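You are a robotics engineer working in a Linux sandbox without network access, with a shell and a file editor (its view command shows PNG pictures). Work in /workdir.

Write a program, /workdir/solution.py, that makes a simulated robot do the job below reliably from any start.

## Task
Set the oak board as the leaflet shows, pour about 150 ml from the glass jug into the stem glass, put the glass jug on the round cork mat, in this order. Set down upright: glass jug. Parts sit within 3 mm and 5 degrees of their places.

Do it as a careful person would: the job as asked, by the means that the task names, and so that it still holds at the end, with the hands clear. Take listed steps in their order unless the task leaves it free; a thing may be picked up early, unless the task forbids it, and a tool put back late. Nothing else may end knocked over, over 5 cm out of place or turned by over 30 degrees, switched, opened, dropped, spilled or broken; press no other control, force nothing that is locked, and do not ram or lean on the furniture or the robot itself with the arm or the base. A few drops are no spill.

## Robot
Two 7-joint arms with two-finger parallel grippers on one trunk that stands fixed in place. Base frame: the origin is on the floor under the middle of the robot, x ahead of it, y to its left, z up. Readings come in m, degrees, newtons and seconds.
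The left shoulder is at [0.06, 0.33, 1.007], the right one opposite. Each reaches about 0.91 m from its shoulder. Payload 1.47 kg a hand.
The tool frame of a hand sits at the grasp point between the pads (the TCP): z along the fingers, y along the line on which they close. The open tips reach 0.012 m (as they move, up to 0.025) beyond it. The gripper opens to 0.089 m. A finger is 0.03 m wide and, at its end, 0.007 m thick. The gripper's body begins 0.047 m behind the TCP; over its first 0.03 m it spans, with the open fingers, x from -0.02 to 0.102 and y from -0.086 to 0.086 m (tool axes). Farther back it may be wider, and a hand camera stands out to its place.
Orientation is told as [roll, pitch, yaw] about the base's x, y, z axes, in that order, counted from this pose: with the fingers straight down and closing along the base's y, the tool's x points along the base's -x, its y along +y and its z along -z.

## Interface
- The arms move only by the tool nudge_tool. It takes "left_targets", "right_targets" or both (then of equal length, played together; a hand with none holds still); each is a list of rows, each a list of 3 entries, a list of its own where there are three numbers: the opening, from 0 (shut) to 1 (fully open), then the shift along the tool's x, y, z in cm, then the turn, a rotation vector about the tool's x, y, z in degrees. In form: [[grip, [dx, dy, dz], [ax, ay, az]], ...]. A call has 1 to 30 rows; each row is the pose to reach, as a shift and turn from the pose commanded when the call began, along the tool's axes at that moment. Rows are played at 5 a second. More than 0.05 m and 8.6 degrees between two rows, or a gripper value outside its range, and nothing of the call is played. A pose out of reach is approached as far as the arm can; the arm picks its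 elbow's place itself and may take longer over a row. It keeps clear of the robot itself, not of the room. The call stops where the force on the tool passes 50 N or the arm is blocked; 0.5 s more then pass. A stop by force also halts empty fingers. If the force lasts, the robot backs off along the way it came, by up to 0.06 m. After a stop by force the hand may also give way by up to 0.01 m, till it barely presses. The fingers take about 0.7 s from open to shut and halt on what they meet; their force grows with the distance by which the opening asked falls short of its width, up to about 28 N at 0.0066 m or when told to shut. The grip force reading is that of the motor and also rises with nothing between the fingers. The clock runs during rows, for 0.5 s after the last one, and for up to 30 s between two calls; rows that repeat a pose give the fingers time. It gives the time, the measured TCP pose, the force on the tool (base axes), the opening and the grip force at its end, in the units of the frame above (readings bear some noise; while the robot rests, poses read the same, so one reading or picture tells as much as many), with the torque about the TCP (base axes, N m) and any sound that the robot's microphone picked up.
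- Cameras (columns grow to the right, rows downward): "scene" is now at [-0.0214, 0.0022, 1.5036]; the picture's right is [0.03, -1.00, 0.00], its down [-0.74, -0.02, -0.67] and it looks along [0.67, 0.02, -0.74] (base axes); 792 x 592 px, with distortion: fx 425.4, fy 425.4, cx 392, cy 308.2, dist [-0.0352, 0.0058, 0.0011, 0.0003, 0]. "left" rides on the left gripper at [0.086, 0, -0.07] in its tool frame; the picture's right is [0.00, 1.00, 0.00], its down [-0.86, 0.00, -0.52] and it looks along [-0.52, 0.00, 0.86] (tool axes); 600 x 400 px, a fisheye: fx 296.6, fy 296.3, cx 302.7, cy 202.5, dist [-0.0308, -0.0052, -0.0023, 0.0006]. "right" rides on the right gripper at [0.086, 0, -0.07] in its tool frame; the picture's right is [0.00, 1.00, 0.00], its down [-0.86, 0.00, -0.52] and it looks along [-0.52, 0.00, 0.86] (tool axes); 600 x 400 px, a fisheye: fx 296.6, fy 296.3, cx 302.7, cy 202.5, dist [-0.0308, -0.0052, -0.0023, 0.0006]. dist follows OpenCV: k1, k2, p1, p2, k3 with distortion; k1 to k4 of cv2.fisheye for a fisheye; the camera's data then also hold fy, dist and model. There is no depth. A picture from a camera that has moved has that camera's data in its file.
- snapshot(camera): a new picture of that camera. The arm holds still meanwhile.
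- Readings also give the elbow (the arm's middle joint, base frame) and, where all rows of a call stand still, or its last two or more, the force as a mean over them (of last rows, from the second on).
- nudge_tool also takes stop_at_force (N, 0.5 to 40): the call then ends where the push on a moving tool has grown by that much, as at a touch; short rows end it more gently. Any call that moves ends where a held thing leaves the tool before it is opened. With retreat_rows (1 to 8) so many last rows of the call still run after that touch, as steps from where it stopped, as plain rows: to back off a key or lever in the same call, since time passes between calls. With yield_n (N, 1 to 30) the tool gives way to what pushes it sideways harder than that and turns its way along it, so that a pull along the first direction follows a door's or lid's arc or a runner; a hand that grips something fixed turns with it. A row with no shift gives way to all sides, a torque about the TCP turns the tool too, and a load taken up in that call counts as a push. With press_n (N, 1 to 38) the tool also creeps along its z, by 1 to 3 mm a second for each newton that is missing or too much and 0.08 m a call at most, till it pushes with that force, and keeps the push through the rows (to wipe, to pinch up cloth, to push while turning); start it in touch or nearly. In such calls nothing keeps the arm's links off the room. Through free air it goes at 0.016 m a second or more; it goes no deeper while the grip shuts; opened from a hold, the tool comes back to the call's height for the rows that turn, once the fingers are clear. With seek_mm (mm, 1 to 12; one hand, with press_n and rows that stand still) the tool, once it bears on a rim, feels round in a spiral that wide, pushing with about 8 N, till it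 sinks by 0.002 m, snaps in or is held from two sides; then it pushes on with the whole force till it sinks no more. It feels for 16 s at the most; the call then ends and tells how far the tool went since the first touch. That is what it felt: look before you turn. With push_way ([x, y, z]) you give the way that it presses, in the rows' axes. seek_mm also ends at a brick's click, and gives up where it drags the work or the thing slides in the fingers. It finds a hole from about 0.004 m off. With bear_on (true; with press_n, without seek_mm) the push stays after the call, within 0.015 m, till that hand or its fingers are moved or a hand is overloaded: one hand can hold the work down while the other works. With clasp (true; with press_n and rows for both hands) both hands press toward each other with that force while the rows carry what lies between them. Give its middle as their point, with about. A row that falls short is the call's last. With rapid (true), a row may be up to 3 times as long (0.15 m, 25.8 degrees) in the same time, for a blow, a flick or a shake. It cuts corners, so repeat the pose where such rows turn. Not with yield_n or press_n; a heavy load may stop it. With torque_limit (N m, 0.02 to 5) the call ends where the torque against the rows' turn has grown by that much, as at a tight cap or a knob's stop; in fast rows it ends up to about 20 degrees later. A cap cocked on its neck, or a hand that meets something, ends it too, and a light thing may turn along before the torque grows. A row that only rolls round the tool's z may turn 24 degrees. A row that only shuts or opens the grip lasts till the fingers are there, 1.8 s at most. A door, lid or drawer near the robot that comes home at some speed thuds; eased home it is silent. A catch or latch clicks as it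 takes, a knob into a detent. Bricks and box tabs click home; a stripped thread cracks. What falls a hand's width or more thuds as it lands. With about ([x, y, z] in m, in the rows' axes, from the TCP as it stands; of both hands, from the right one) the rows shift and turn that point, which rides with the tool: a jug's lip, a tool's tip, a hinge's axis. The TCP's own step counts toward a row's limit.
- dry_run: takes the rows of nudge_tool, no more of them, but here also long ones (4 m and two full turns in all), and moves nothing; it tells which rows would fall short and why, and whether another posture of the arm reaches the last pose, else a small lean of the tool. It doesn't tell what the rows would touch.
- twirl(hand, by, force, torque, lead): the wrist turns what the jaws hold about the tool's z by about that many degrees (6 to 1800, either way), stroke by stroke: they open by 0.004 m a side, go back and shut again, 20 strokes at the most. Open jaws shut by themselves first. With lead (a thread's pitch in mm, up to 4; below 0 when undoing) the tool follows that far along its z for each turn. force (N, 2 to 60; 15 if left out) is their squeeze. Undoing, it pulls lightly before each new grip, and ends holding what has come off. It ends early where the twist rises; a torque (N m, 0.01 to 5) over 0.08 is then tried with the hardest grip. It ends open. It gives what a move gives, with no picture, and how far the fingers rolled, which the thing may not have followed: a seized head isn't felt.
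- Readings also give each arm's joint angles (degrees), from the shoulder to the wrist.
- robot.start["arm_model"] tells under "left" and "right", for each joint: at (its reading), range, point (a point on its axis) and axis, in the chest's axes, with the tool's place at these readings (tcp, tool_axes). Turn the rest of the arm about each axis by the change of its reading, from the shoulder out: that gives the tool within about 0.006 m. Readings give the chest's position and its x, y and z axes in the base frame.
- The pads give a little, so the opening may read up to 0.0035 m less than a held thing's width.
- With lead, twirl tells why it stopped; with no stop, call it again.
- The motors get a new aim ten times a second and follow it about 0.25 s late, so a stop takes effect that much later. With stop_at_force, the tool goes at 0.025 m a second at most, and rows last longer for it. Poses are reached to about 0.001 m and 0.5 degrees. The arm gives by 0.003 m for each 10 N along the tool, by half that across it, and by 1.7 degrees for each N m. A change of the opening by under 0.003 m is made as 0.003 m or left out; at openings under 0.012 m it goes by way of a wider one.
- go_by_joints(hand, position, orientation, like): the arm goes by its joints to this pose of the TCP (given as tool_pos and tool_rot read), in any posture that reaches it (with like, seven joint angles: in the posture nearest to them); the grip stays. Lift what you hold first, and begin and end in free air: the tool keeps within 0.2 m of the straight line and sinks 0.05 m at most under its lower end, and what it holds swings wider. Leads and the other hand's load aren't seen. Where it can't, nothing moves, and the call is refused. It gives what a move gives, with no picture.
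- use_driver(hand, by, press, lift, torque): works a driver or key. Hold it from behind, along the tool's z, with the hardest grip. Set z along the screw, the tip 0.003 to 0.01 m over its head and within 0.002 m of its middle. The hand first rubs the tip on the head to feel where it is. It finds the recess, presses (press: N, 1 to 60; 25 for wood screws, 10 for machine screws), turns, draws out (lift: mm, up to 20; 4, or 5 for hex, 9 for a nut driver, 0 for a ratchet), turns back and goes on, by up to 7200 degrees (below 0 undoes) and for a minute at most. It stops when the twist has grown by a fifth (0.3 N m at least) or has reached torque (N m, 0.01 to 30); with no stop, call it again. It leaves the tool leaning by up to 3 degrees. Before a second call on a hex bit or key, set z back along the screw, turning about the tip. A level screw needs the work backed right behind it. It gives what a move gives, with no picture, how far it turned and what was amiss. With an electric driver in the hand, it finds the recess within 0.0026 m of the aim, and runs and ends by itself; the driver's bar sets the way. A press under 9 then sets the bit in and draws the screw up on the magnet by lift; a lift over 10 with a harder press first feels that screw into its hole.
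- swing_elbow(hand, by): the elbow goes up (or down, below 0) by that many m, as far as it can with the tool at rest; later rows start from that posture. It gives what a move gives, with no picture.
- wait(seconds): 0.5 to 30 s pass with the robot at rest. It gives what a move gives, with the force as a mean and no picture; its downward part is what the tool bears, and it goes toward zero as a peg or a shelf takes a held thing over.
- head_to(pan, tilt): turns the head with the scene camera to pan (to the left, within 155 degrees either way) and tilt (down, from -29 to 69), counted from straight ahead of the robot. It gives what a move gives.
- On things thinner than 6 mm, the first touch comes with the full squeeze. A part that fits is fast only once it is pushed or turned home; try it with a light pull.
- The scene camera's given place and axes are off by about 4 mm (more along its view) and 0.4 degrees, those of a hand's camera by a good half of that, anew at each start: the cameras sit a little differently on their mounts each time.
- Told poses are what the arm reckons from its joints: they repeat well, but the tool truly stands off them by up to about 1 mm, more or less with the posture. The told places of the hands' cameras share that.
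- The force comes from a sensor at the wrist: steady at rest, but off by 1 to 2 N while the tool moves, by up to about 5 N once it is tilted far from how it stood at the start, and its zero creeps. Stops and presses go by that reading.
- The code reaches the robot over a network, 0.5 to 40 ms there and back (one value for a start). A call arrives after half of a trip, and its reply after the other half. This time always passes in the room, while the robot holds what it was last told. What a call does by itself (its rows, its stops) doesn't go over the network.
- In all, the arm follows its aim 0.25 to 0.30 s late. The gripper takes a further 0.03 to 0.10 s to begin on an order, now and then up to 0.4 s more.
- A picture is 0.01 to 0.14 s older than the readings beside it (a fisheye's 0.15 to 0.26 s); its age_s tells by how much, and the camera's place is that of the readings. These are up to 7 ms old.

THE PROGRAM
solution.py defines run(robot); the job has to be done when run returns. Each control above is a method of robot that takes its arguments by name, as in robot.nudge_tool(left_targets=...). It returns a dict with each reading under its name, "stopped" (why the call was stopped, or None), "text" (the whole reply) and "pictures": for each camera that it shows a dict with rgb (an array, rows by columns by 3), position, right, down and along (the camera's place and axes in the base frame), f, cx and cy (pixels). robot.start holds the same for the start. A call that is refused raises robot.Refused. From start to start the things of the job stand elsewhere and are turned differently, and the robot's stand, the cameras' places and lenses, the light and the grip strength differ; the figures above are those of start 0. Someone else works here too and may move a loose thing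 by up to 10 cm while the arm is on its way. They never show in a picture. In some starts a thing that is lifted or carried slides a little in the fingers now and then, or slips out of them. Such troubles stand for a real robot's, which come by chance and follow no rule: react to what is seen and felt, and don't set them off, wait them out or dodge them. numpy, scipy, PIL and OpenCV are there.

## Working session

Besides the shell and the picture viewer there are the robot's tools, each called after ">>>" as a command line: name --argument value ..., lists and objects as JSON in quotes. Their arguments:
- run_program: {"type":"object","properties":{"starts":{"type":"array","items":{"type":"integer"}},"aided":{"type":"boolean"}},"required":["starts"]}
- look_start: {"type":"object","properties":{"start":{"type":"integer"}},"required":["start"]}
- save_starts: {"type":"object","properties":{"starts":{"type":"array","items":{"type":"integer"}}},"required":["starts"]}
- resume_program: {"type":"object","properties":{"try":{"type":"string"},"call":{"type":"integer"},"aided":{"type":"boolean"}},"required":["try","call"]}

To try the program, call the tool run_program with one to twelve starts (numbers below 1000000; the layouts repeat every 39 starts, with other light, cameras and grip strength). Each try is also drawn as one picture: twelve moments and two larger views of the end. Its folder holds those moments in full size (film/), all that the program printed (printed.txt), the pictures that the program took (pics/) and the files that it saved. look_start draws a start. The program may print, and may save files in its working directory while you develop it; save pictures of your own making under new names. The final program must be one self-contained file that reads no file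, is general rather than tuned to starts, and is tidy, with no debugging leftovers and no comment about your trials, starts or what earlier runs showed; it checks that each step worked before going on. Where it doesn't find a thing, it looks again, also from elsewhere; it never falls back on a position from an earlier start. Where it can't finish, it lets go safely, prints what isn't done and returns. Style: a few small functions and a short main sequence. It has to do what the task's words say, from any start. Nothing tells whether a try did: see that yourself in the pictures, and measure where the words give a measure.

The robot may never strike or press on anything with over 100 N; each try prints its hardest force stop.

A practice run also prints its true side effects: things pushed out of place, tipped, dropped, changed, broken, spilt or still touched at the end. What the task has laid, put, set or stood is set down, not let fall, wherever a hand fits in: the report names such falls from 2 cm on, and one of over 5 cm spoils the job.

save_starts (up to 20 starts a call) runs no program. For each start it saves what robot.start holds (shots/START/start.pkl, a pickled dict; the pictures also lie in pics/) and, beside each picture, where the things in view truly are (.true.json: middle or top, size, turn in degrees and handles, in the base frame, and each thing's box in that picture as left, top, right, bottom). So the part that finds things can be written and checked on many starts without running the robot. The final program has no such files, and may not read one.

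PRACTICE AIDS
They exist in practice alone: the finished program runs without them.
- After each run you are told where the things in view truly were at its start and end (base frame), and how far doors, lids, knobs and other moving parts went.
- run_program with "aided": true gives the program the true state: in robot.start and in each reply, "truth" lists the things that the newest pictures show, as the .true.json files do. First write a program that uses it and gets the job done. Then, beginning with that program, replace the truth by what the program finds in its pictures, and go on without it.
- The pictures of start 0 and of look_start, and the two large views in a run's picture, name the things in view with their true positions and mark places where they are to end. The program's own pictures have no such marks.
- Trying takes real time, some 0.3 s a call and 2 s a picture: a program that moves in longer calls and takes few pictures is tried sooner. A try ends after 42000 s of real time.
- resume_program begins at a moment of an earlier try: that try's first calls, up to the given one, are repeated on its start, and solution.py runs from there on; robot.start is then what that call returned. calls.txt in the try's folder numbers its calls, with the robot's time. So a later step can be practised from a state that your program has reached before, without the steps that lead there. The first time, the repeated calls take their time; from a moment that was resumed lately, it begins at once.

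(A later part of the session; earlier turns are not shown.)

```bash
cd /workdir && cat src/35_motion.py
```

```text
def finger_outline():
    """Edges of the open fingers that stand against the background in the hand's own picture."""
    edges = np.array([[(15, 50.9, 10.5), (15, 47.4, 10.5)], [(11, 44.4, 10.35), (-11, 44.4, 10.35)],
                      [(-15, 44.75, 8), (-15, 44.75, -22)], [(15, 52.1, 0), (15, 52.1, 10)],
                      [(15, 53.05, -22), (15, 53.05, -7)]])
    return Drawing([(*line(a / 1000, b / 1000, int(norm(b - a))), DARKER)
                    for a, b in [*edges, *edges[:, ::-1] * (1, -1, 1)]], faint=0.2)


class Arm:
    """One arm with its gripper and its camera."""

    def __init__(self, robot, side):
        self.robot, self.side, self.chain = robot, side, Chain(robot.start, side)
        self.outward, self.dice = 1 if side == "left" else -1, np.random.default_rng(0)
        self.opening, self.held, self.hold = FULL_OPENING, None, None
        self.read(robot.start)
        sight = View(robot.start["pictures"][side]), finger_outline()
        error, _ = align([sight], lambda x, *_: inv(LENS @ nudge_of(x)), [0.002] * 3 + [0.2] * 3, WIDE)
        self.lens = LENS @ nudge_of(error)

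    def read(self, reply):
        turned = Rotation.from_euler("xyz", reply[f"{self.side}_tool_rot"], degrees=True)
        self.tool = pose(turned.as_rotvec(), reply[f"{self.side}_tool_pos"]) @ turn("y", 180)
        self.q, self.width = np.radians(reply[f"{self.side}_joint angles"]), reply[f"{self.side}_width"]
        self.squeeze, stopped = reply[f"{self.side}_finger_force"], reply.get("stopped")
        if self.held and ("left the tool" in (stopped or "") or self.width < 0.003):
            lost, self.held = self.held, None
            lost.pose = self.tool @ self.hold
            raise Trouble(f"the {lost.name} slipped out of the hand")
        return stopped

    def wait(self, seconds=0.5):
        self.read(self.robot.wait(seconds=seconds))

    def play(self, path, **options):
        """Run through the poses, five a second. Tells why it stopped, if it did."""
        for first in range(0, len(path), 30):
            rows = [[min(self.opening / FULL_OPENING, 1), list(100 * step[:3, 3]), list(np.degrees(rotvec_of(step)))]
                    for step in inv(self.tool) @ path[first:first + 30]]
            stopped = self.read(self.robot.nudge_tool(**{f"{self.side}_targets": rows}, **options))
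            if stopped or apart(self.tool, path[:first + 30][-1])[0] > 0.008:
                return stopped or "out of reach"

    def move(self, *corners, length=0.02, angle=6.0, **options):
        """Go in straight legs through free air and come to rest."""
        stopped = self.play([*steps([self.tool, *corners], length, angle), corners[-1], corners[-1]], **options)
        far, wide = apart(self.tool, corners[-1])
        if stopped or far > 0.005 or wide > 3:
            raise Trouble(f"the {self.side} hand fell {1000 * far:.0f} mm and {wide:.0f} degrees short ({stopped})")

    def grip(self, opening):
        self.opening = opening
        self.play([self.tool] * 3)

    def close_on(self, thing, width, grasp):
        """Grip a thing; a soft one step by step, until the fingers just feel it. The pads centre it between them."""
        for squeeze in thing.squeezes:
            self.grip(max(0, width - squeeze))
            if self.squeeze > 0.8 and abs(self.width - width) < 0.002 + width / 10:
                off = inv(self.tool) @ thing.pose @ grasp
                self.held, self.hold = thing, pose(rotvec_of(off) * (0, 1, 0), off[:3, 3] * (1, 0, 1)) @ inv(grasp)
                return
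            self.grip(width + 0.006)
        raise Trouble(f"the fingers did not find the {thing.name}")

    def check_hold(self, view):
        """Correct from the hand's own view how the thing sits in the fingers."""
        if self.held.props:
            x, share = align([(view, self.held.shape)], lambda x, *_: inv(self.lens) @ nudge_of(x) @ self.hold,
                             (0.002, 0.0002, 0.002, 0.2, 2, 0.2), WIDE)
            self.hold = nudge_of(x * (share > 0.3)) @ self.hold

    def foot(self):
        return (self.tool @ self.hold)[:3, 3]

    def steer(self, foot, length=0.002, **options):
        """Shift the held thing so that its foot comes to that point. Gives how far above that it ends."""
        goal = pose(place=foot - self.foot()) @ self.tool
        self.play(steps([self.tool, goal], length), **options)
        self.wait()
        return self.foot()[2] - foot[2]

    def load(self):
        return carry_balls(self.hold, self.held.balls()) if self.held else np.zeros((0, 4))

    def balls(self, q, hand=None):
        hand = np.vstack([hand_balls(self.width), self.load()]) if hand is None else hand
        return np.concatenate([self.chain.balls(q), carry_balls(self.chain.forward(q)[0], hand)], -2)

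    def solids(self):
        hand = hand_balls(self.width)
        rough = np.vstack([(0, 0, 0, 0.02 + self.width / 2), hand[hand[:, 3] > 0.01] + (0, 0, 0, 0.008), self.load()])
        return as_solids(self.balls(self.q, rough))

    def gap(self, q, solids, hand=None):
        balls = self.balls(q, hand)
        return np.minimum(clearance(solids, balls), clearance(TRUNK, balls[..., 2:, :]))

    def leg_gap(self, a, b, solids):
        """The least gap on joint moves from a to b; negative where the tool strays further than the robot lets it."""
        share = np.linspace(0, 1, 28)[:, None, None]
        trail = a + (b - a) * share
        places = self.chain.forward(trail)[0][..., :3, 3]
        stray = norm(places - places[0] - (places[-1] - places[0]) * share, axis=-1).max(0)
        sink = places[[0, -1], :, 2].min(0) - places[..., 2].min(0)
        return np.where((stray < 0.18) & (sink < 0.04), self.gap(trail, solids).min(0), -1)

    def route(self, q, solids):
        """Postures that lead to q by joint moves well clear of the solids, or None."""
        margin = min(ROOM, *self.gap(np.array([self.q, q]), solids) - 0.003)
        if self.leg_gap(self.q, q[None], solids)[0] > margin:
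            return [q]
        for spread in (0.15, 0.25, 0.35, 0.5, 0.7, 0.7):
            vias = (self.q + q) / 2 + self.dice.normal(0, spread, (100, 7))
            vias = vias[np.isfinite(self.chain.strain(vias))]
            gaps = np.minimum(self.leg_gap(self.q, vias, solids), self.leg_gap(vias, q, solids))
            if np.any(gaps > margin):
                return [vias[np.argmin(np.where(gaps > margin, norm(vias - self.q, axis=1) + norm(vias - q, axis=1), np.inf))], q]

    def swing(self, q, splits=3):
        """One joint move; what the robot refuses as a whole is asked for in halves."""
        goal = self.chain.forward(q)[0]
        angles = Rotation.from_rotvec(rotvec_of(goal @ turn("y", 180))).as_euler("xyz", degrees=True)
        try:
            stopped = self.read(self.robot.go_by_joints(hand=self.side, position=list(goal[:3, 3]),
                                                        orientation=list(angles), like=list(np.degrees(q))))
        except self.robot.Refused as refusal:
            stopped = self.swing((self.q + q) / 2, splits - 1) or self.swing(q, splits - 1) if splits else refusal
        if stopped:
            raise Trouble(f"the {self.side} arm did not get there ({stopped})")

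    def jump(self, postures, solids):
        """Go to the first of the postures to which there is a free way."""
        route = next(filter(None, (self.route(q, solids) for q in postures)), None)
        if route is None:
            raise Trouble(f"no free way for the {self.side} arm")
        for q in route:
            self.swing(q)
        self.wait()

    def reach(self, goals, solids, cost=0.0):
        """Go to whichever of the goals comes easiest."""
        q, reached = self.chain.postures(goals, 4)
        cost = np.reshape(cost, (-1, 1)) + self.chain.strain(q) + 0.4 * np.abs(q - self.q).max(-1)
        able = reached & np.isfinite(cost)
        able[able] = self.gap(q[able], solids) > ROOM + 0.005
        ranked = q[able][np.argsort(cost[able])]
        self.jump([ranked[i] for i in (0, 3, 8, 20, 50, 120, 300) if i < len(ranked)], solids)

    def rest(self, solids):
        goals = shift(0.45, 0.5 * self.outward, 1.1) @ hand_turn(np.arange(0, 360, 45), 90)
        if not self.held and apart(self.tool, goals[0])[0] > 0.02:
            self.reach(goals, solids)

    def mask(self, view):
        balls = np.vstack([carry_balls(self.tool, hand_balls(self.width)), self.chain.balls(self.q)])
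        for part in np.split(balls, [12, 14, 17, 29, 31, *range(34, len(balls))]):
            view.hide(part)

    def look(self):
        view = View(self.robot.snapshot(camera=self.side)["pictures"][self.side])
        view.pose = self.tool @ self.lens
        self.mask(view)
        return view

    def peek(self, spot, reach, elevation, solids, earlier=()):
        """A picture of the spot from about that distance and elevation, with little in the way,
        and across the lines of the earlier views."""
        heading, higher, further, roll = grid(np.arange(-120, 121, 15), (0, 12, 24), (1, 1.35), (0, 90, 180, 270))
        cameras = pose(place=spot) @ hand_turn(heading, elevation + higher, roll) @ shift(z=-reach * further)
        sights = cameras[:, :3, 2]
        lines = np.insert(spot - sights[:, None] * np.arange(0.02, 0.2, 0.015)[:, None], 3, 0.02, 2)
        hidden = clearance([solid for solid in solids if distance(solid, spot) > 0 and solid.pose[2, 3] > TABLE + 0.015], lines[:, :, None]) < 0
        alike = sum(np.abs(sights @ unit(spot - view.pose[:3, 3])) ** 3 for view in earlier)
        tools = cameras @ turn("x", -6) @ inv(LENS)
        low = tools[:, 2, 3] < 2 * spot[2] - TABLE + 0.02
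        self.reach(tools, solids, higher / 20 + 2 * further + 0.6 * hidden.sum(1) + 4 * alike + low + self.dice.uniform(0, 0.5, len(low)))
        return self.look()
```

```bash
cd /workdir && cat src/38_things.py
```

```text
# ---------------------------------------------------------------- the things of the job

TABLE, BOARD_TOP, HOLE_DEPTH = 0.74, 0.024, 0.014
HOLES = {"sesame jar": (0, 40, 41), "hemp jar": (62, 40, 41), "chia jar": (124, 40, 41), "goji dish": (112, -34, 55),
         "strawberry": (50, -38, 33.5), "scoop": (-4, -38, 13), "glass": (-100, 0, 69.75),
         "red straw": (-44, 56, 8.9), "green straw": (-44, -56, 8.9)}  # x, y and width in mm, as on the leaflet
LEVEL = np.array([1, 1, 0.02, 0.02, 0.02, 1])  # share of the leeway that a thing has as it slides on the table
Grips = namedtuple("Grips", "width tools")


def grips(width, heights, pitches, inset, aside=0.0):
    """Tool poses in a thing's frame: its axis, at those heights, lies inset behind the fingertips."""
    height, pitch, flip = grid(heights, pitches, (0, 180))
    return Grips(width, shift(z=height) @ hand_turn(0, pitch) @ shift(aside, 0, inset - tip_reach(width)) @ turn("z", flip))


def drum(radius, bottom, top):
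    return Solid(shift(z=(bottom + top) / 2), (radius, (top - bottom) / 2))


def slab(width, depth, height):
    return Solid(shift(z=height / 2), (width / 2, depth / 2, height / 2))


class Thing:
    """Something on the table. Its frame is at its foot, with z along its axis.

    rests: the ways it can lie, as (tilt, height of its middle, number of headings to try).
    leeway: how far a guess of its pose may be off (m and degrees). props: where along it small stands hold it up.
    holds: the grips, best kind first. squeezes: by how much less than its width to shut. wobble: the tilt from which it rights itself.
    ends: its frames that look alike. faced: whether its spin matters. drop: how far above its seat it may be let go.
    """
    leeway, props, squeezes, wobble = (0.004, 0.004, 0.004, 6, 6, 6), (), (FULL_OPENING,), 5
    ends, faced, drop = np.eye(4)[None], False, 0.0

    def __init__(self, name):
        self.name, self.pose = name, None

    def solids(self):
        return [] if self.pose is None else [Solid(self.pose @ part.pose, part.half) for part in self.body]

    def balls(self):
        radius = max(part.half[0] for part in self.body)
        return np.array([(0, 0, z, 1.1 * radius) for z in np.linspace(0.7 * radius, self.height - 0.7 * radius, 9)])

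    def middle(self, poses):
        return (poses @ shift(z=self.height / 2))[..., :3, 3]

    def nudged(self, poses, x):
        middle = self.middle(poses)
        return pose(place=middle) @ nudge_of(x) @ pose(place=-middle) @ poses

    def fit(self, views, guess, spans=NARROW, loose=1.0):
        """The pose near the guess whose outline lies on the edges, and the share of the outline that does."""
        x, share = align([(view, self.shape) for view in views],
                         lambda x, view, _: inv(view.pose) @ self.nudged(guess, x), np.multiply(self.leeway, loose), spans)
        return self.nudged(guess, x), share

    def score(self, views, poses):
        return likeness(self.shape, views, poses)

    def ways(self):
        """All ways to rest, with the middle over the origin."""
        return np.concatenate([shift(z=middle) @ turn("z", np.arange(count) * 360 / count) @ turn("y", tilt)
                               for tilt, middle, count in self.rests]) @ shift(z=-self.height / 2)

    def search(self, views, spots, hunches=np.zeros((0, 4, 4))):
        """The best fit among the hunches and all ways to rest on the spots."""
        poses = (pose(place=spots)[:, None] @ self.ways()).reshape(-1, 4, 4)
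        for count, keep in ((6, 30000), (18, 5000)):
            poses = poses[np.argsort(-likeness(self.shape, views, poses, count))[:keep]]
        poses = poses[np.argsort(-self.score(views, poses))[:1000]]
        marks = np.hstack([self.middle(poses), 0.02 * poses[:, :3, 2], 0.02 * poses[:, :3, 0]])
        poses = poses[~np.tril(norm(marks - marks[:, None], axis=-1) < 0.02, -1).any(1)][:24]
        dice = np.random.default_rng(0)
        for size in (0.9, 0.7, 0.5, 0.4, 0.3):
            tries = self.nudged(poses, dice.normal(0, self.leeway, (30, 1, 6)) * LEVEL * np.linspace(0, size, 30)[:, None, None])
            poses = tries[likeness(self.shape, views, tries).argmax(0), np.arange(len(poses))]
        return max((self.fit(views, guess) for guess in (*poses, *hunches)),
                   key=lambda fit: self.score(views, fit[0]) * fit[1])

    def study(self, views):
        """Take from close views what a plain fit doesn't tell."""
        if tilt_of(self.pose) < self.wobble:
            self.pose, _ = self.fit(views, upright(self.pose @ shift(z=self.height / 2)) @ shift(z=-self.height / 2),
                                    loose=(1, 1, 1, 0.01, 0.01, 0.01))


class Flat(Thing):
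    leeway = (0.005, 0.005, 0.0005, 0.1, 0.1, 2)

    def seats(self, thing):
        """Whether the thing is at its place."""
        seat = self.seat(thing)
        turned = apart(thing.pose, seat)[1] if thing.faced else tilt_of(thing.pose)
        return norm(thing.middle(thing.pose) - thing.middle(seat)) < 0.003 and turned < 4.5


class Board(Flat):
    height, rests, body = BOARD_TOP, [(0, BOARD_TOP / 2, 60)], [slab(0.32, 0.16, BOARD_TOP)]
    rims = [(*circle(width / 2000, BOARD_TOP, (x / 1000, y / 1000)), DARKER) for x, y, width in HOLES.values()]
    shape, marks = Drawing([(*oblong(shift(z=BOARD_TOP), 0.32, 0.16), (3, 0, -6))] * 2 + rims), Drawing(rims)

    def seat(self, part):
        """Where the part ends; its x points to the board's front edge."""
        x, y, _ = np.divide(HOLES[part.name], 1000)
        return self.pose @ shift(x, y, BOARD_TOP - HOLE_DEPTH) @ turn("z", -90)


class GreyMat(Flat):
    height, rests, body = 0.008, [(0, 0.004, 31)], [slab(0.24, 0.26, 0.008)]
    shape = Drawing([(*oblong(shift(z=0.006), 0.24, 0.26), GREYER)])


class CorkMat(Flat):
    height, rests, body = 0.008, [(0, 0.004, 1)], [drum(0.06, 0, 0.008)]
    shape = marks = Drawing([(*circle(0.061, 0.004), WARMER)], faint=0.03)

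    def seat(self, _):
        return self.pose @ shift(z=self.height)


class Leaflet(Thing):
    leeway, sheet = Flat.leeway, shift(z=0.003) @ turn("x", 60.5) @ shift(y=0.15)
    height, rests, shape = 0, [(0, 0, 60)], Drawing([(*oblong(sheet, 0.42, 0.3), PALER)])
    body = [Solid(sheet, (0.22, 0.16, 0.01)), Solid(shift(0, 0.12, 0.06), (0.21, 0.06, 0.06))]


class Jar(Thing):
    height, rests, body = 0.0845, [(0, 0.042, 1), (90, 0.02, 18)], [drum(0.02, 0, 0.0845)]
    holds = [grips(0.04, (0.05, 0.062), range(-45, 91, 15), 0.007)]
    labels = {"sesame jar": (PALER, (0.05, 0.2, 0.38)), "hemp jar": (GREENER, (-0.4, -0.03, -0.05)),
              "chia jar": (DARKER, (-0.68, -0.48, -0.16))}  # contrast to the background, log colour over the cork's

    def __init__(self, name):
        super().__init__(name)
        self.shape = Lathe([([(29, 20.2), (57, 20.2)], self.labels[name][0], LINE, LINE),
                            ([(68, 16.6), (84.5, 17.7)], WARMER, LINE, CAP), ([(11, 16.6), (27, 16.6)], ANY, LINE, OPEN)])
        inside, outside, contrasts = self.shape.probes
        own = np.arange(len(inside)) % 6 < 2  # these set the glass against the jar's own cork, whatever lies behind
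        outside[own], contrasts[own] = inside[own] * (0.9, 0.9, 0) + (0, 0, 0.078), (-4, 0, 4)
        inside[own, 2] = np.resize([0.05, 0.05, 0.02, 0.02, 0.06, 0.06], own.sum())

    def score(self, views, poses):
        """Nothing counts where the label is more like another jar's."""
        points, tint, seen = self.shape.probes[0], 0.0, 1e-6
        for view in views:
            pixels = view.project(carry(self.shape.facing(poses, view.pose[:3, 3]), points))
            colours, free = sample(view.soft, pixels), sample(view.free, pixels).mean(-1, keepdims=True) > 0.8
            label, cork = (np.median(colours[..., part, :], -2) for part in (abs(points[:, 2] - 0.043) < 0.014, points[:, 2] > 0.065))
            tint, seen = tint + free * (label - cork), seen + free
        off = (tint / seen)[..., None, :] - [colour for _, colour in self.labels.values()]
        nearest = norm(off - 0.65 * off.mean(-1, keepdims=True), axis=-1).argmin(-1)
        return super().score(views, poses) * (nearest == list(self.labels).index(self.name))


class Dish(Thing):
    height, rests, body = 0.044, [(0, 0.022, 1), (14, 0.023, 6)], [drum(0.027, 0, 0.044)]
    holds = [grips(0.054, (0.031, 0.038), range(45, 91, 15), 0.008)]
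    shape = Lathe([([(4, 23.6), (39, 23.6)], 1.5 * REDDER, LINE, OPEN), ([(0, 27), (44, 27)], ANY, CAP, CAP)], 0.05)


class Strawberry(Thing):
    height, rests = 0.027, [(0, 0.0135, 1), (45, 0.015, 8), (120, 0.012, 8)]
    body = [drum(0.0145, 0, 0.012), drum(0.0125, 0.012, 0.027)]
    leeway, squeezes, wobble, drop = (0.004, 0.004, 0.004, 25, 25, 25), (0.0015, 0.002, 0.003, 0.004, 0.005), 12, 0.018
    holds = [grips(0.029, (0.008, 0.01), range(-45, 91, 15), 0.004, 0.008), grips(0.025, (0.017,), (90,), 0.001)]
    shape = Lump([([(-0.6, 9.7), (0, 10.5), (2, 12.5), (4, 13.6), (7, 14.2), (12, 13.4), (15.5, 12), (19, 10), (22, 7.7),
                    (25, 4.9), (26.5, 2.6), (27.1, 0.5)], REDDER / 2.2, OPEN, OPEN)], step=0.0005)

    def study(self, views):
        """It is nearly round, so every way that it may lie is fitted."""
        guesses = pose(rotvec_of(self.ways()), (self.pose @ shift(z=0.011))[:3, 3]) @ shift(z=-0.011)
        self.pose = max((self.fit(views, guess)[0] for guess in guesses), key=lambda fit: sharpness(self.shape, views, fit))
        super().study(views)


class Scoop(Thing):
    """The half-open bowl faces along its x."""
    height, rests, body = 0.092, [(95, 0.013, 30)], [drum(0.006, 0, 0.058), drum(0.01, 0.058, 0.092)]
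    holds = [grips(0.012, (0.032, 0.036, 0.04), range(15, 66, 10), 0.006, -0.009), grips(0.02, (0.066,), range(30, 91, 15), 0.007)]
    profile, props, faced = [(0, 6), (57, 6), (61, 7.3), (64, 10)], (0.015, 0.05), True
    shape = Lathe([(profile + [(79, 10.2), (92, 9)], (1, 1.5, -0.7), CAP, OPEN), (profile, ANY, OPEN, OPEN)])
    arc = carry(turn("z", np.arange(60, 301, 30)), np.array([(0.009, 0, 0.092)]))[:, 0]
    cut = np.array([(5.2, 8.2, 65), (5.3, 8.8, 79), (4.6, 7.7, 92)]) / 1000
    lip = Drawing([(*polyline(arc, 0.0005), ANY), (*polyline(cut, 0.001), ANY), (*polyline(cut * (1, -1, 1), 0.001), ANY)], 0.15)

    def study(self, views):
        self.pose = max(self.pose @ turn("z", np.arange(0, 360, 1.5)), key=lambda spun: sharpness(self.lip, views, spun))


class Glass(Thing):
    height, rests = 0.17, [(0, 0.085, 1)]
    body = [drum(0.035, 0, 0.004), drum(0.005, 0, 0.072), drum(0.027, 0.072, 0.085), drum(0.0345, 0.085, 0.17)]
    holds = [grips(0.01, (0.042, 0.05), (15, 25, 35), 0.012), grips(0.069, (0.115,), range(15, 76, 15), 0.012)]
    bowl = np.array([(75.6, 14.6), (79, 21), (88, 28.5), (98, 32.4), (110, 34.3), (122, 34.7), (134, 34.4), (146, 33.4), (170, 31.5)])
    shape = Lathe([(bowl, GLASSY, OPEN, OPEN), ([(12, 4.8), (68, 4.8)], GLASSY, OPEN, OPEN),
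                   ([(1.3, 34.4), (2, 34.4)], ANY, RIM, OPEN)], 0.02)
    inside = np.array([(74, 4), (75.5, 11), (78, 17), (82, 22.2), (88, 26.6), (98, 30.6), (110, 32.6), (122, 33), (134, 32.7), (170, 29.9)])

    def filling(self, view):
        """The millilitres in it: the surface shows as a sharp ring near where the pink ends at both sides."""
        z = np.arange(74, 170, 0.25)
        radius = np.interp(z, *self.inside.T)
        sides = np.column_stack([0 * z, 0.85 * radius, z]) * [[(1, 1, 1)], [(1, -1, 1)]] / 1000
        pink = sample(view.soft, view.project(carry(self.shape.facing(self.pose, view.pose[:3, 3]), sides))) @ PINKER > 0.5
        rough = np.argmax(np.cumsum(pink.mean(0) - 0.4))
        level = max(range(len(z))[max(0, rough - 16):rough + 6],
                    key=lambda i: sharpness(Drawing([(*circle(radius[i] / 1000, z[i] / 1000), ANY)], 0.3), [view], self.pose))
        return np.pi * np.sum(radius[:level] ** 2) * 0.25 / 1000


class Straw(Thing):
    height, rests, body = 0.19, [(90, 0.01, 25)], [drum(0.004, 0, 0.19)]
    holds = [grips(0.008, (0.05, 0.065, 0.08), range(10, 61, 10), 0.0065, -0.009),
             grips(0.008, (0.1, 0.12, 0.175), range(10, 81, 10), 0.0065, -0.009),
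             grips(0.008, (0.06, 0.09, 0.12), range(10, 61, 10), 0.003, -0.015)]
    leeway, props = (0.003, 0.003, 0.004, 2, 2, 2), (0.042, 0.148)
    squeezes = (0.0008, 0.001, 0.001, 0.0011, 0.0012, 0.0013, 0.0014)
    ends = shift(z=(0, height)) @ turn("x", (0, 180))

    def __init__(self, name, colour):
        super().__init__(name)
        borders = np.r_[0, (11.4 + 15.2 * np.arange(12)[:, None] + (-2.65, 2.65)).ravel(), 190]
        self.shape = Lathe([([(a, 4), (b, 4)], colour, LINE, LINE) for a, b in borders.reshape(-1, 2)])

    def fit(self, views, guess, spans=NARROW, loose=1.0):
        """The stripes repeat, so with several views a fit is also slid along itself."""
        slid = super().fit(views, guess, spans, loose)[0] @ shift(z=np.arange(-40, 41) / 1000 * (len(views) > 1))
        return super().fit(views, slid[np.argmax(self.score(views, slid))], (2, 1.2, 1.2), loose)

    def study(self, views):
        self.pose = min(self.pose @ self.ends, key=tilt_of)


class Jug(Thing):
    """The spout points along its x."""
    height, rests = 0.12, [(0, 0.06, 1)]
    handle = np.array([(-41, 0, 104), (-60, 0, 103), (-67.5, 0, 95), (-68.3, 0, 52), (-65, 0, 42), (-58, 0, 38), (-39, 0, 29.5)]) / 1000
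    body = [drum(0.036, 0, 0.12), drum(0.038, 0.1, 0.12), Solid(shift(0.038, 0, 0.112), (0.01,)),
            *(Solid(pose(place=point), (0.0065,)) for point in polyline(handle, 0.006)[0])]
    holds = [grips(0.072, (0.05, 0.068), (5, 15, 25), 0.012), grips(0.074, (0.09, 0.1), range(45, 91, 15), 0.012)]
    shape = Lathe([([(4, 31.5), (60, 33.2)], 1.5 * REDDER, LINE, OPEN), ([(85, 36.7), (118, 37.9)], GLASSY, OPEN, OPEN)], 0.03)

    def balls(self):
        return np.vstack([super().balls(), np.insert(self.handle, 3, 0.01, 1)])

    def study(self, views):
        """The handle shows as two thin bright lines."""
        super().study(views)
        spun, shine = self.pose @ turn("z", np.arange(360)), 0.0
        points, tangents = polyline(self.handle, 0.002)
        middles, along = carry(spun, points), carry(pose(rotvec_of(spun)), tangents)
        for view in views:
            aside = np.multiply.outer((1, -1), unit(np.cross(along, middles - view.pose[:3, 3])))
            inner, on, outer = (sample(view.soft, view.project(middles + r * aside)) @ GLASSY for r in (0.0023, 0.0053, 0.0083))
            ridge = np.clip(np.minimum(on - outer, on - inner + 0.1), -0.1, 0.3)
            shine = shine + np.mean(ridge * sample(view.free, view.project(middles)), (0, 2))
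        self.pose = spun[np.argmax(shine)]
```

```bash
cd /workdir && cat src/40_table.py src/50_plan.py
```

```text
# ---------------------------------------------------------------- keeping track of the table

class Table:
    """The robot's picture of what stands where."""

    def __init__(self, robot):
        self.robot, self.arms = robot, [Arm(robot, "left"), Arm(robot, "right")]
        self.board, self.leaflet, self.cork = Board("board"), Leaflet("leaflet"), CorkMat("cork mat")
        self.mats, self.glass, self.jug = [GreyMat("left mat"), GreyMat("right mat")], Glass("glass"), Jug("jug")
        self.parts = [Jar("sesame jar"), Jar("hemp jar"), Jar("chia jar"), Dish("goji dish"), Strawberry("strawberry"),
                      Scoop("scoop"), self.glass, Straw("red straw", REDDER), Straw("green straw", GREENER)]
        self.flats, self.loose = [*self.mats, self.cork, self.board], [self.jug, *self.parts]
        self.props, self.head_error = [], np.eye(4)

    def other(self, arm):
        return self.arms[arm is self.arms[0]]

    def holder(self, thing):
        return next((arm for arm in self.arms if arm.held is thing), None)

    def nearest(self, place):
        """The arm on that side, unless it is busy."""
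        return min(self.arms, key=lambda arm: (arm.held is not None, -arm.outward * place[1]))

    def floor(self):
        return [Solid(shift(1.2, 0, TABLE - 0.2), (1, 1, 0.2)), *self.props, *(s for flat in self.flats for s in flat.solids())]

    def uprights(self, *without):
        return [solid for thing in (self.leaflet, *self.loose) if thing not in without and not self.holder(thing)
                for solid in thing.solids()]

    def solids(self, arm):
        """All that an arm has to keep clear of; as long as the tall things aren't found, all the room they may take."""
        unknown = [solid for thing, solid in ((self.glass, Solid(shift(0.8, 0, TABLE), (0.55, 1, 0.18))),
                                              (self.leaflet, Solid(shift(1, 0, TABLE), (0.38, 0.4, 0.28)))) if thing.pose is None]
        return self.floor() + self.uprights() + self.other(arm).solids() + unknown

    def spots(self, centre, radius, thing, step=0.008):
        """Points on whatever is the ground round the centre, where nothing else stands."""
        across = np.arange(-radius, radius, step)
        spots = np.column_stack(grid(centre[0] + across, centre[1] + across, TABLE))
        spots = spots[(spots[:, 0] > 0.22) & (spots[:, 0] < 1)]
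        if thing in self.loose:
            for flat in self.flats:
                spots[clearance(flat.solids(), np.insert(spots, 3, 0.001, 1)[:, None]) < 0, 2] = TABLE + flat.height
            spots = spots[clearance(self.uprights(thing), np.insert(spots + (0, 0, 0.015), 3, 0.004, 1)[:, None]) > 0]
            spots = spots[distance(Solid(self.leaflet.pose @ shift(y=0.2), (0.21, 0.2, 0.1)), spots) > 0.02]
        return spots

    def parking(self, thing):
        """Some poses in which the thing would rest on a mat with room round it; the cork mat is kept for the jug's end."""
        across, dice = np.linspace(-0.07, 0.07, 7), self.arms[0].dice
        spots = np.vstack([carry(mat.pose, np.column_stack(grid(across, across, mat.height))) for mat in self.mats]
                          + [self.cork.seat(thing)[:3, 3]] * (thing is not self.jug))
        poses = (pose(place=spots)[:, None] @ thing.ways()).reshape(-1, 4, 4)
        poses = poses @ turn("z", dice.uniform(0, 360, len(poses)))
        room = clearance(self.uprights(thing) + self.props, carry_balls(poses, thing.balls()))
        cost = 0.05 * apart(poses, thing.pose)[0] - room + dice.uniform(0, 0.02, len(poses))
        return poses[room > 0.015][np.argsort(cost[room > 0.015])[:60]]

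    def find(self, thing, views, centre, radius):
        hunches = [] if thing.pose is None else [thing.pose]
        hunches += [self.board.seat(thing)] if thing in self.parts else []
        placed, share = thing.search(views, self.spots(centre, radius, thing, 0.008 if thing in self.loose else 0.012), hunches)
        found = share > 0.25 and thing.score(views, placed) > 0.35
        if found:
            riders = [part for part in self.parts if thing is self.board and part.pose is not None and thing.seats(part)]
            thing.pose = placed
            for part in riders:
                part.pose = thing.seat(part)
        return found

    def rest(self, *arms):
        for arm in arms or self.arms:
            arm.rest(self.solids(arm))

    def overview(self):
        self.rest()
        view = View(self.robot.snapshot(camera="scene")["pictures"]["scene"])
        view.pose = view.pose @ self.head_error
        for arm in self.arms:
            arm.mask(view)
        return view

    def look_round(self, spot, reach=0.37, elevations=(58, 58, 58)):
        """Pictures of a spot from several sides."""
        arm, views = self.nearest(spot), []
        self.rest(self.other(arm))
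        for elevation in elevations:
            views.append(arm.peek(spot, reach, elevation, self.solids(arm), views))
            self.other(arm).mask(views[-1])
        return views

    def survey(self):
        """Find everything: the board from the head, then each side of it from the hands."""
        self.robot.head_to(pan=0, tilt=52)
        above = self.overview()
        if not self.find(self.board, [above], (0.65, 0), 0.3):
            self.seek(self.board)
        centre = self.board.pose[:3, 3]
        sides = [centre + (-0.09, 0.35 * arm.outward, 0.03) for arm in self.arms]
        close = [self.look_round(side) for side in sides]
        self.board.pose, _ = self.board.fit(close[0] + close[1], self.board.pose, WIDE)
        error, _ = align([(above, self.board.shape)], lambda x, *_: inv(above.pose @ nudge_of(x)) @ self.board.pose,
                         [0.004] * 3 + [0.4] * 3, WIDE)
        above.pose, self.head_error = above.pose @ nudge_of(error), self.head_error @ nudge_of(error)
        both = [above] + close[0] + close[1]
        where = {self.mats[0]: (close[0], sides[0], 0.2), self.mats[1]: (close[1], sides[1], 0.2),
                 self.leaflet: (both, centre + (0.15, 0, 0), 0.17), self.cork: (both, centre - (0.2, 0, 0), 0.25)}
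        for thing in (*where, *self.loose):
            side = int(not isinstance(thing, (Jug, Glass, Straw)))
            if not self.find(thing, *where.get(thing, ([above] + close[side], sides[side], 0.33))):
                self.seek(thing)
            heading = np.degrees(np.arctan2(thing.pose[1, 2], thing.pose[0, 2]))
            self.props += [Solid(shift(*(thing.pose @ shift(z=z))[:2, 3], TABLE + 0.01) @ turn("z", heading), (0.005, 0.011, 0.01))
                           for z in thing.props]
        return True

    def seek(self, thing):
        """Look for a thing from above: where it was last, then all over the table."""
        last = [] if thing.pose is None else [thing.middle(thing.pose)[:2]]
        for x, y in (*last, (0.55, 0), (0.6, 0.4), (0.6, -0.4)):
            views = self.look_round(np.array([x, y, TABLE + 0.03]))
            if self.find(thing, views + [self.overview()], (x, y), 0.33):
                return
        raise Trouble(f"the {thing.name} is nowhere to be seen")

    def follow(self, thing, views, loose=1.0):
        """Correct a thing's pose from new views. Tells whether they show it there."""
        placed, share = thing.fit(views, thing.pose, WIDE, loose)
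        found = share + likeness(thing.shape, views, placed) > 0.55
        if found:
            thing.pose = placed
        return found

    def review(self, views):
        """Look for whatever these views should show in its place and don't."""

    def anchor(self, view, base):
        """Correct a view's camera by how the base shows in it, so that it tells precisely how things stand to the base."""
        bare = deepcopy(view)
        for thing in self.loose:
            arm = self.holder(thing)
            bare.hide(carry_balls(arm.tool @ arm.hold if arm else thing.pose, thing.balls()))
        if len(trace(bare, base.shape, inv(view.pose) @ base.pose)[0]) < 45:
            return view
        x, share = align([(bare, base.shape)], lambda x, *_: inv(view.pose) @ base.pose @ nudge_of(x),
                         (0.002, 0.002, 0.001, 0.15, 0.15, 0.4), WIDE)
        if share < 0.2 or norm(x[:3]) > 0.007:
            self.seek(base)
            raise Trouble(f"the {base.name} was not seen in its place")
        view.pose = base.pose @ inv(base.pose @ nudge_of(x)) @ view.pose
        return view

    def inspect(self, thing, base=None):
        """Look closely at a thing."""
        for _ in range(3):
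            views = self.look_round(thing.middle(thing.pose), 0.14 + thing.height / 2, (35, 35, 65))
            if base and apart(thing.pose, base.seat(thing))[0] < 0.02:
                views = [self.anchor(view, base) for view in views]
            if self.follow(thing, views):
                thing.study(views)
                return self.review(views)
            self.seek(thing)
        raise Trouble(f"the {thing.name} does not show in close views")


# ---------------------------------------------------------------- choosing grips and ways

SPINS = turn("z", np.arange(0, 360, 15))
SLACK, BACK, RISE, LIFT = 0.012, shift(z=-0.06), shift(z=0.07), shift(z=0.12)
Plan = namedtuple("Plan", "cost arm width placed grasp posture")


def way_in(grasps):
    """From above, along the fingers to the grasps, then straight up. Setting down goes the other way."""
    return np.concatenate([[RISE @ grasps @ BACK], steps([RISE @ grasps @ BACK, grasps @ BACK, grasps, LIFT @ grasps], 0.031)])


def way_over(start, end):
    """The corners of a way over the top of all that stands on the board."""
    start, end = np.broadcast_arrays(start, end)
    return [start, *(shift(z=TABLE + 0.31 - low[..., 2, 3]) @ low for low in (start, end)), end]


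def appraise(table, arm, thing, width, paths, posture=None):
    """What each path costs (infinite if the arm can't follow it freely), and the posture to begin it in."""
    floor, uprights = table.floor(), table.uprights(thing)
    hand = np.vstack([hand_balls(width + SLACK), hand_balls(width)[[0, 2, 17, 19]]])
    hand[:, 3] += 0.005 * (hand[:, 3] > 0.02)
    cost, starts, live = np.zeros(paths.shape[1]), np.zeros((paths.shape[1], 7)), np.arange(paths.shape[1])
    for step in np.argsort(paths[:, 0, 2, 3]):
        balls = carry_balls(paths[step, live], hand)
        gap = np.where(clearance(floor, balls, 0.002) > 0.001, clearance(uprights, balls), 0)
        cost[live] = np.maximum(cost[live], (0.03 if step in (0, len(paths) - 1) else 0.012) / np.maximum(gap, 1e-6))
        live = live[gap > 0.003]
    out = np.full(len(cost), np.inf)
    if len(live):
        if posture is None:
            q, reached = arm.chain.postures(paths[0, live], 3)
            posture = q[np.arange(len(q)), np.argmin(np.where(reached, arm.chain.strain(q), np.inf), 1)]
        starts[live] = posture
        trail, good = arm.chain.follow(starts[live], paths[:, live])
        good &= arm.gap(trail[::2], floor + uprights, hand[-7:-4]).min(0) > 0.02
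        out[live] = np.where(good, cost[live] + arm.chain.strain(trail).max(0), np.inf)
    return out, starts


def carrying(table, arm, width, grasps, placed, tools):
    """What it costs to carry the jug upright to paths of tool poses (steps by grasps by choices) and along them,
    from where it is placed, or else from where the hand is."""
    first = arm.tool[None, None, None] if placed is None else way_in(placed @ grasps[:, None])
    paths = np.concatenate([first + 0 * tools[0], steps(way_over(first[-1], tools[0]), 0.03, 8), tools])
    cost, _ = appraise(table, arm, table.jug, width, paths.reshape(len(paths), -1, 4, 4), arm.q if placed is None else None)
    return cost.reshape(len(grasps), -1)


def stand_off(thing, width, grasps):
    """How far over the floor of its hole a thing has to be let go, since the fingers don't fit in."""
    balls = carry_balls(grasps, hand_balls(width))
    return np.clip(HOLE_DEPTH + 0.002 - (balls[..., 2] - balls[..., 3]).min(-1), 0.002, thing.drop)


def setting_down(table, thing, goals, arm, width, grasps, placed=None):
    """For each grasp and goal: what it costs to set the thing down so, and the posture to begin that in."""
    drops = stand_off(thing, width, grasps)[:, None]
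    tools = shift(z=drops) @ goals @ grasps[:, None]
    if thing is table.jug:
        return carrying(table, arm, width, grasps, placed, way_in(tools)[::-1]), None
    tools = tools.reshape(-1, 4, 4)
    _, first, back = np.unique(np.round(tools * 2000).astype(int), axis=0, return_index=True, return_inverse=True)
    cost, starts = appraise(table, arm, thing, width, way_in(tools[first])[::-1])
    back, spun = back.reshape(len(grasps), -1), apart(goals[0], goals)[1]
    return cost[back] + 150 * drops + thing.faced * (4 * (spun > 1) + spun / 180), starts[back]


def pour_poses(glass, headings, tilts):
    """The jug at these tilts, with its lip over the glass."""
    back, up = np.interp(tilts, (0, 30), (0.06, 0.016)), np.interp(tilts, (30, 45, 60, 85), (0.065, 0.042, 0.029, 0.018))
    tipped = shift(-back, 0, glass.height + up) @ turn("y", tilts) @ shift(-0.045, 0, -Jug.height)
    return pose(place=glass.pose[:3, 3]) @ turn("z", headings) @ tipped[:, None]


def pouring(table, arm, width, grasps, placed=None):
    """For each grasp and heading of the spout: what it costs to pour so and go on to the cork mat, and the heading."""
    jug, headings = table.jug, np.arange(0, 360, 15)
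    jugs = pour_poses(table.glass, headings, np.arange(0, 90, 6))
    gap = clearance(table.uprights(jug, table.glass), carry_balls(jugs, jug.balls())).min(0)
    free, steady = gap > 0.008, (np.abs(grasps[:, 1, 1]) < 0.4) & (grasps[:, 2, 2] > -0.55)  # else it swings between the pads
    cost = np.full((len(grasps), free.sum()), np.inf)
    if free.any() and steady.any():
        last = setting_down(table, jug, table.cork.seat(jug) @ SPINS, arm, width, grasps[steady], placed)[0].min(1, keepdims=True)
        tools = jugs[:, None, free] @ grasps[steady, None]
        cost[steady] = carrying(table, arm, width, grasps[steady], placed, tools) + 0.012 / gap[free] + 0.3 * last
    return cost, headings[free]


def grasps_of(thing, placed, hold):
    """The grips from all sides, one of them the top side, without those where the hand meets the thing itself."""
    top = turn("z", np.degrees(np.arctan2(*-placed[2, 1::-1])) * (tilt_of(placed) > 5))
    grasps = (top @ SPINS[:, None] @ hold.tools).reshape(-1, 4, 4)
    free = clearance(thing.body, carry_balls(grasps, hand_balls(hold.width))) > -0.001
    for back in (0, 0.015, 0.03):
        free &= clearance(thing.body, carry_balls(grasps @ shift(z=-back), hand_balls(hold.width + SLACK))) > 0.002
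    return grasps[free]


def plan_pick(table, thing, lying, afterwards):
    """The best way to take the thing from where it is lying; afterwards tells what the rest then costs."""
    best = Plan(np.inf, *[None] * 5)
    near = table.nearest(lying[:3, 3])
    for arm, hold in product((near, table.other(near)), thing.holds):
        for placed in lying @ thing.ends:
            grasps = grasps_of(thing, placed, hold)
            cost, starts = appraise(table, arm, thing, hold.width, way_in(placed @ grasps))
            cost += 1.5 * (hold is not thing.holds[0])
            able = np.flatnonzero(cost < best.cost)
            if len(able):
                cost[able] += afterwards(arm, hold.width, grasps[able], placed)[0].min(1)
                i = np.argmin(cost)
                best = min(best, Plan(cost[i], arm, hold.width, placed, grasps[i], starts[i]), key=lambda plan: plan.cost)
        if best.cost < 4:
            break
    return best
```

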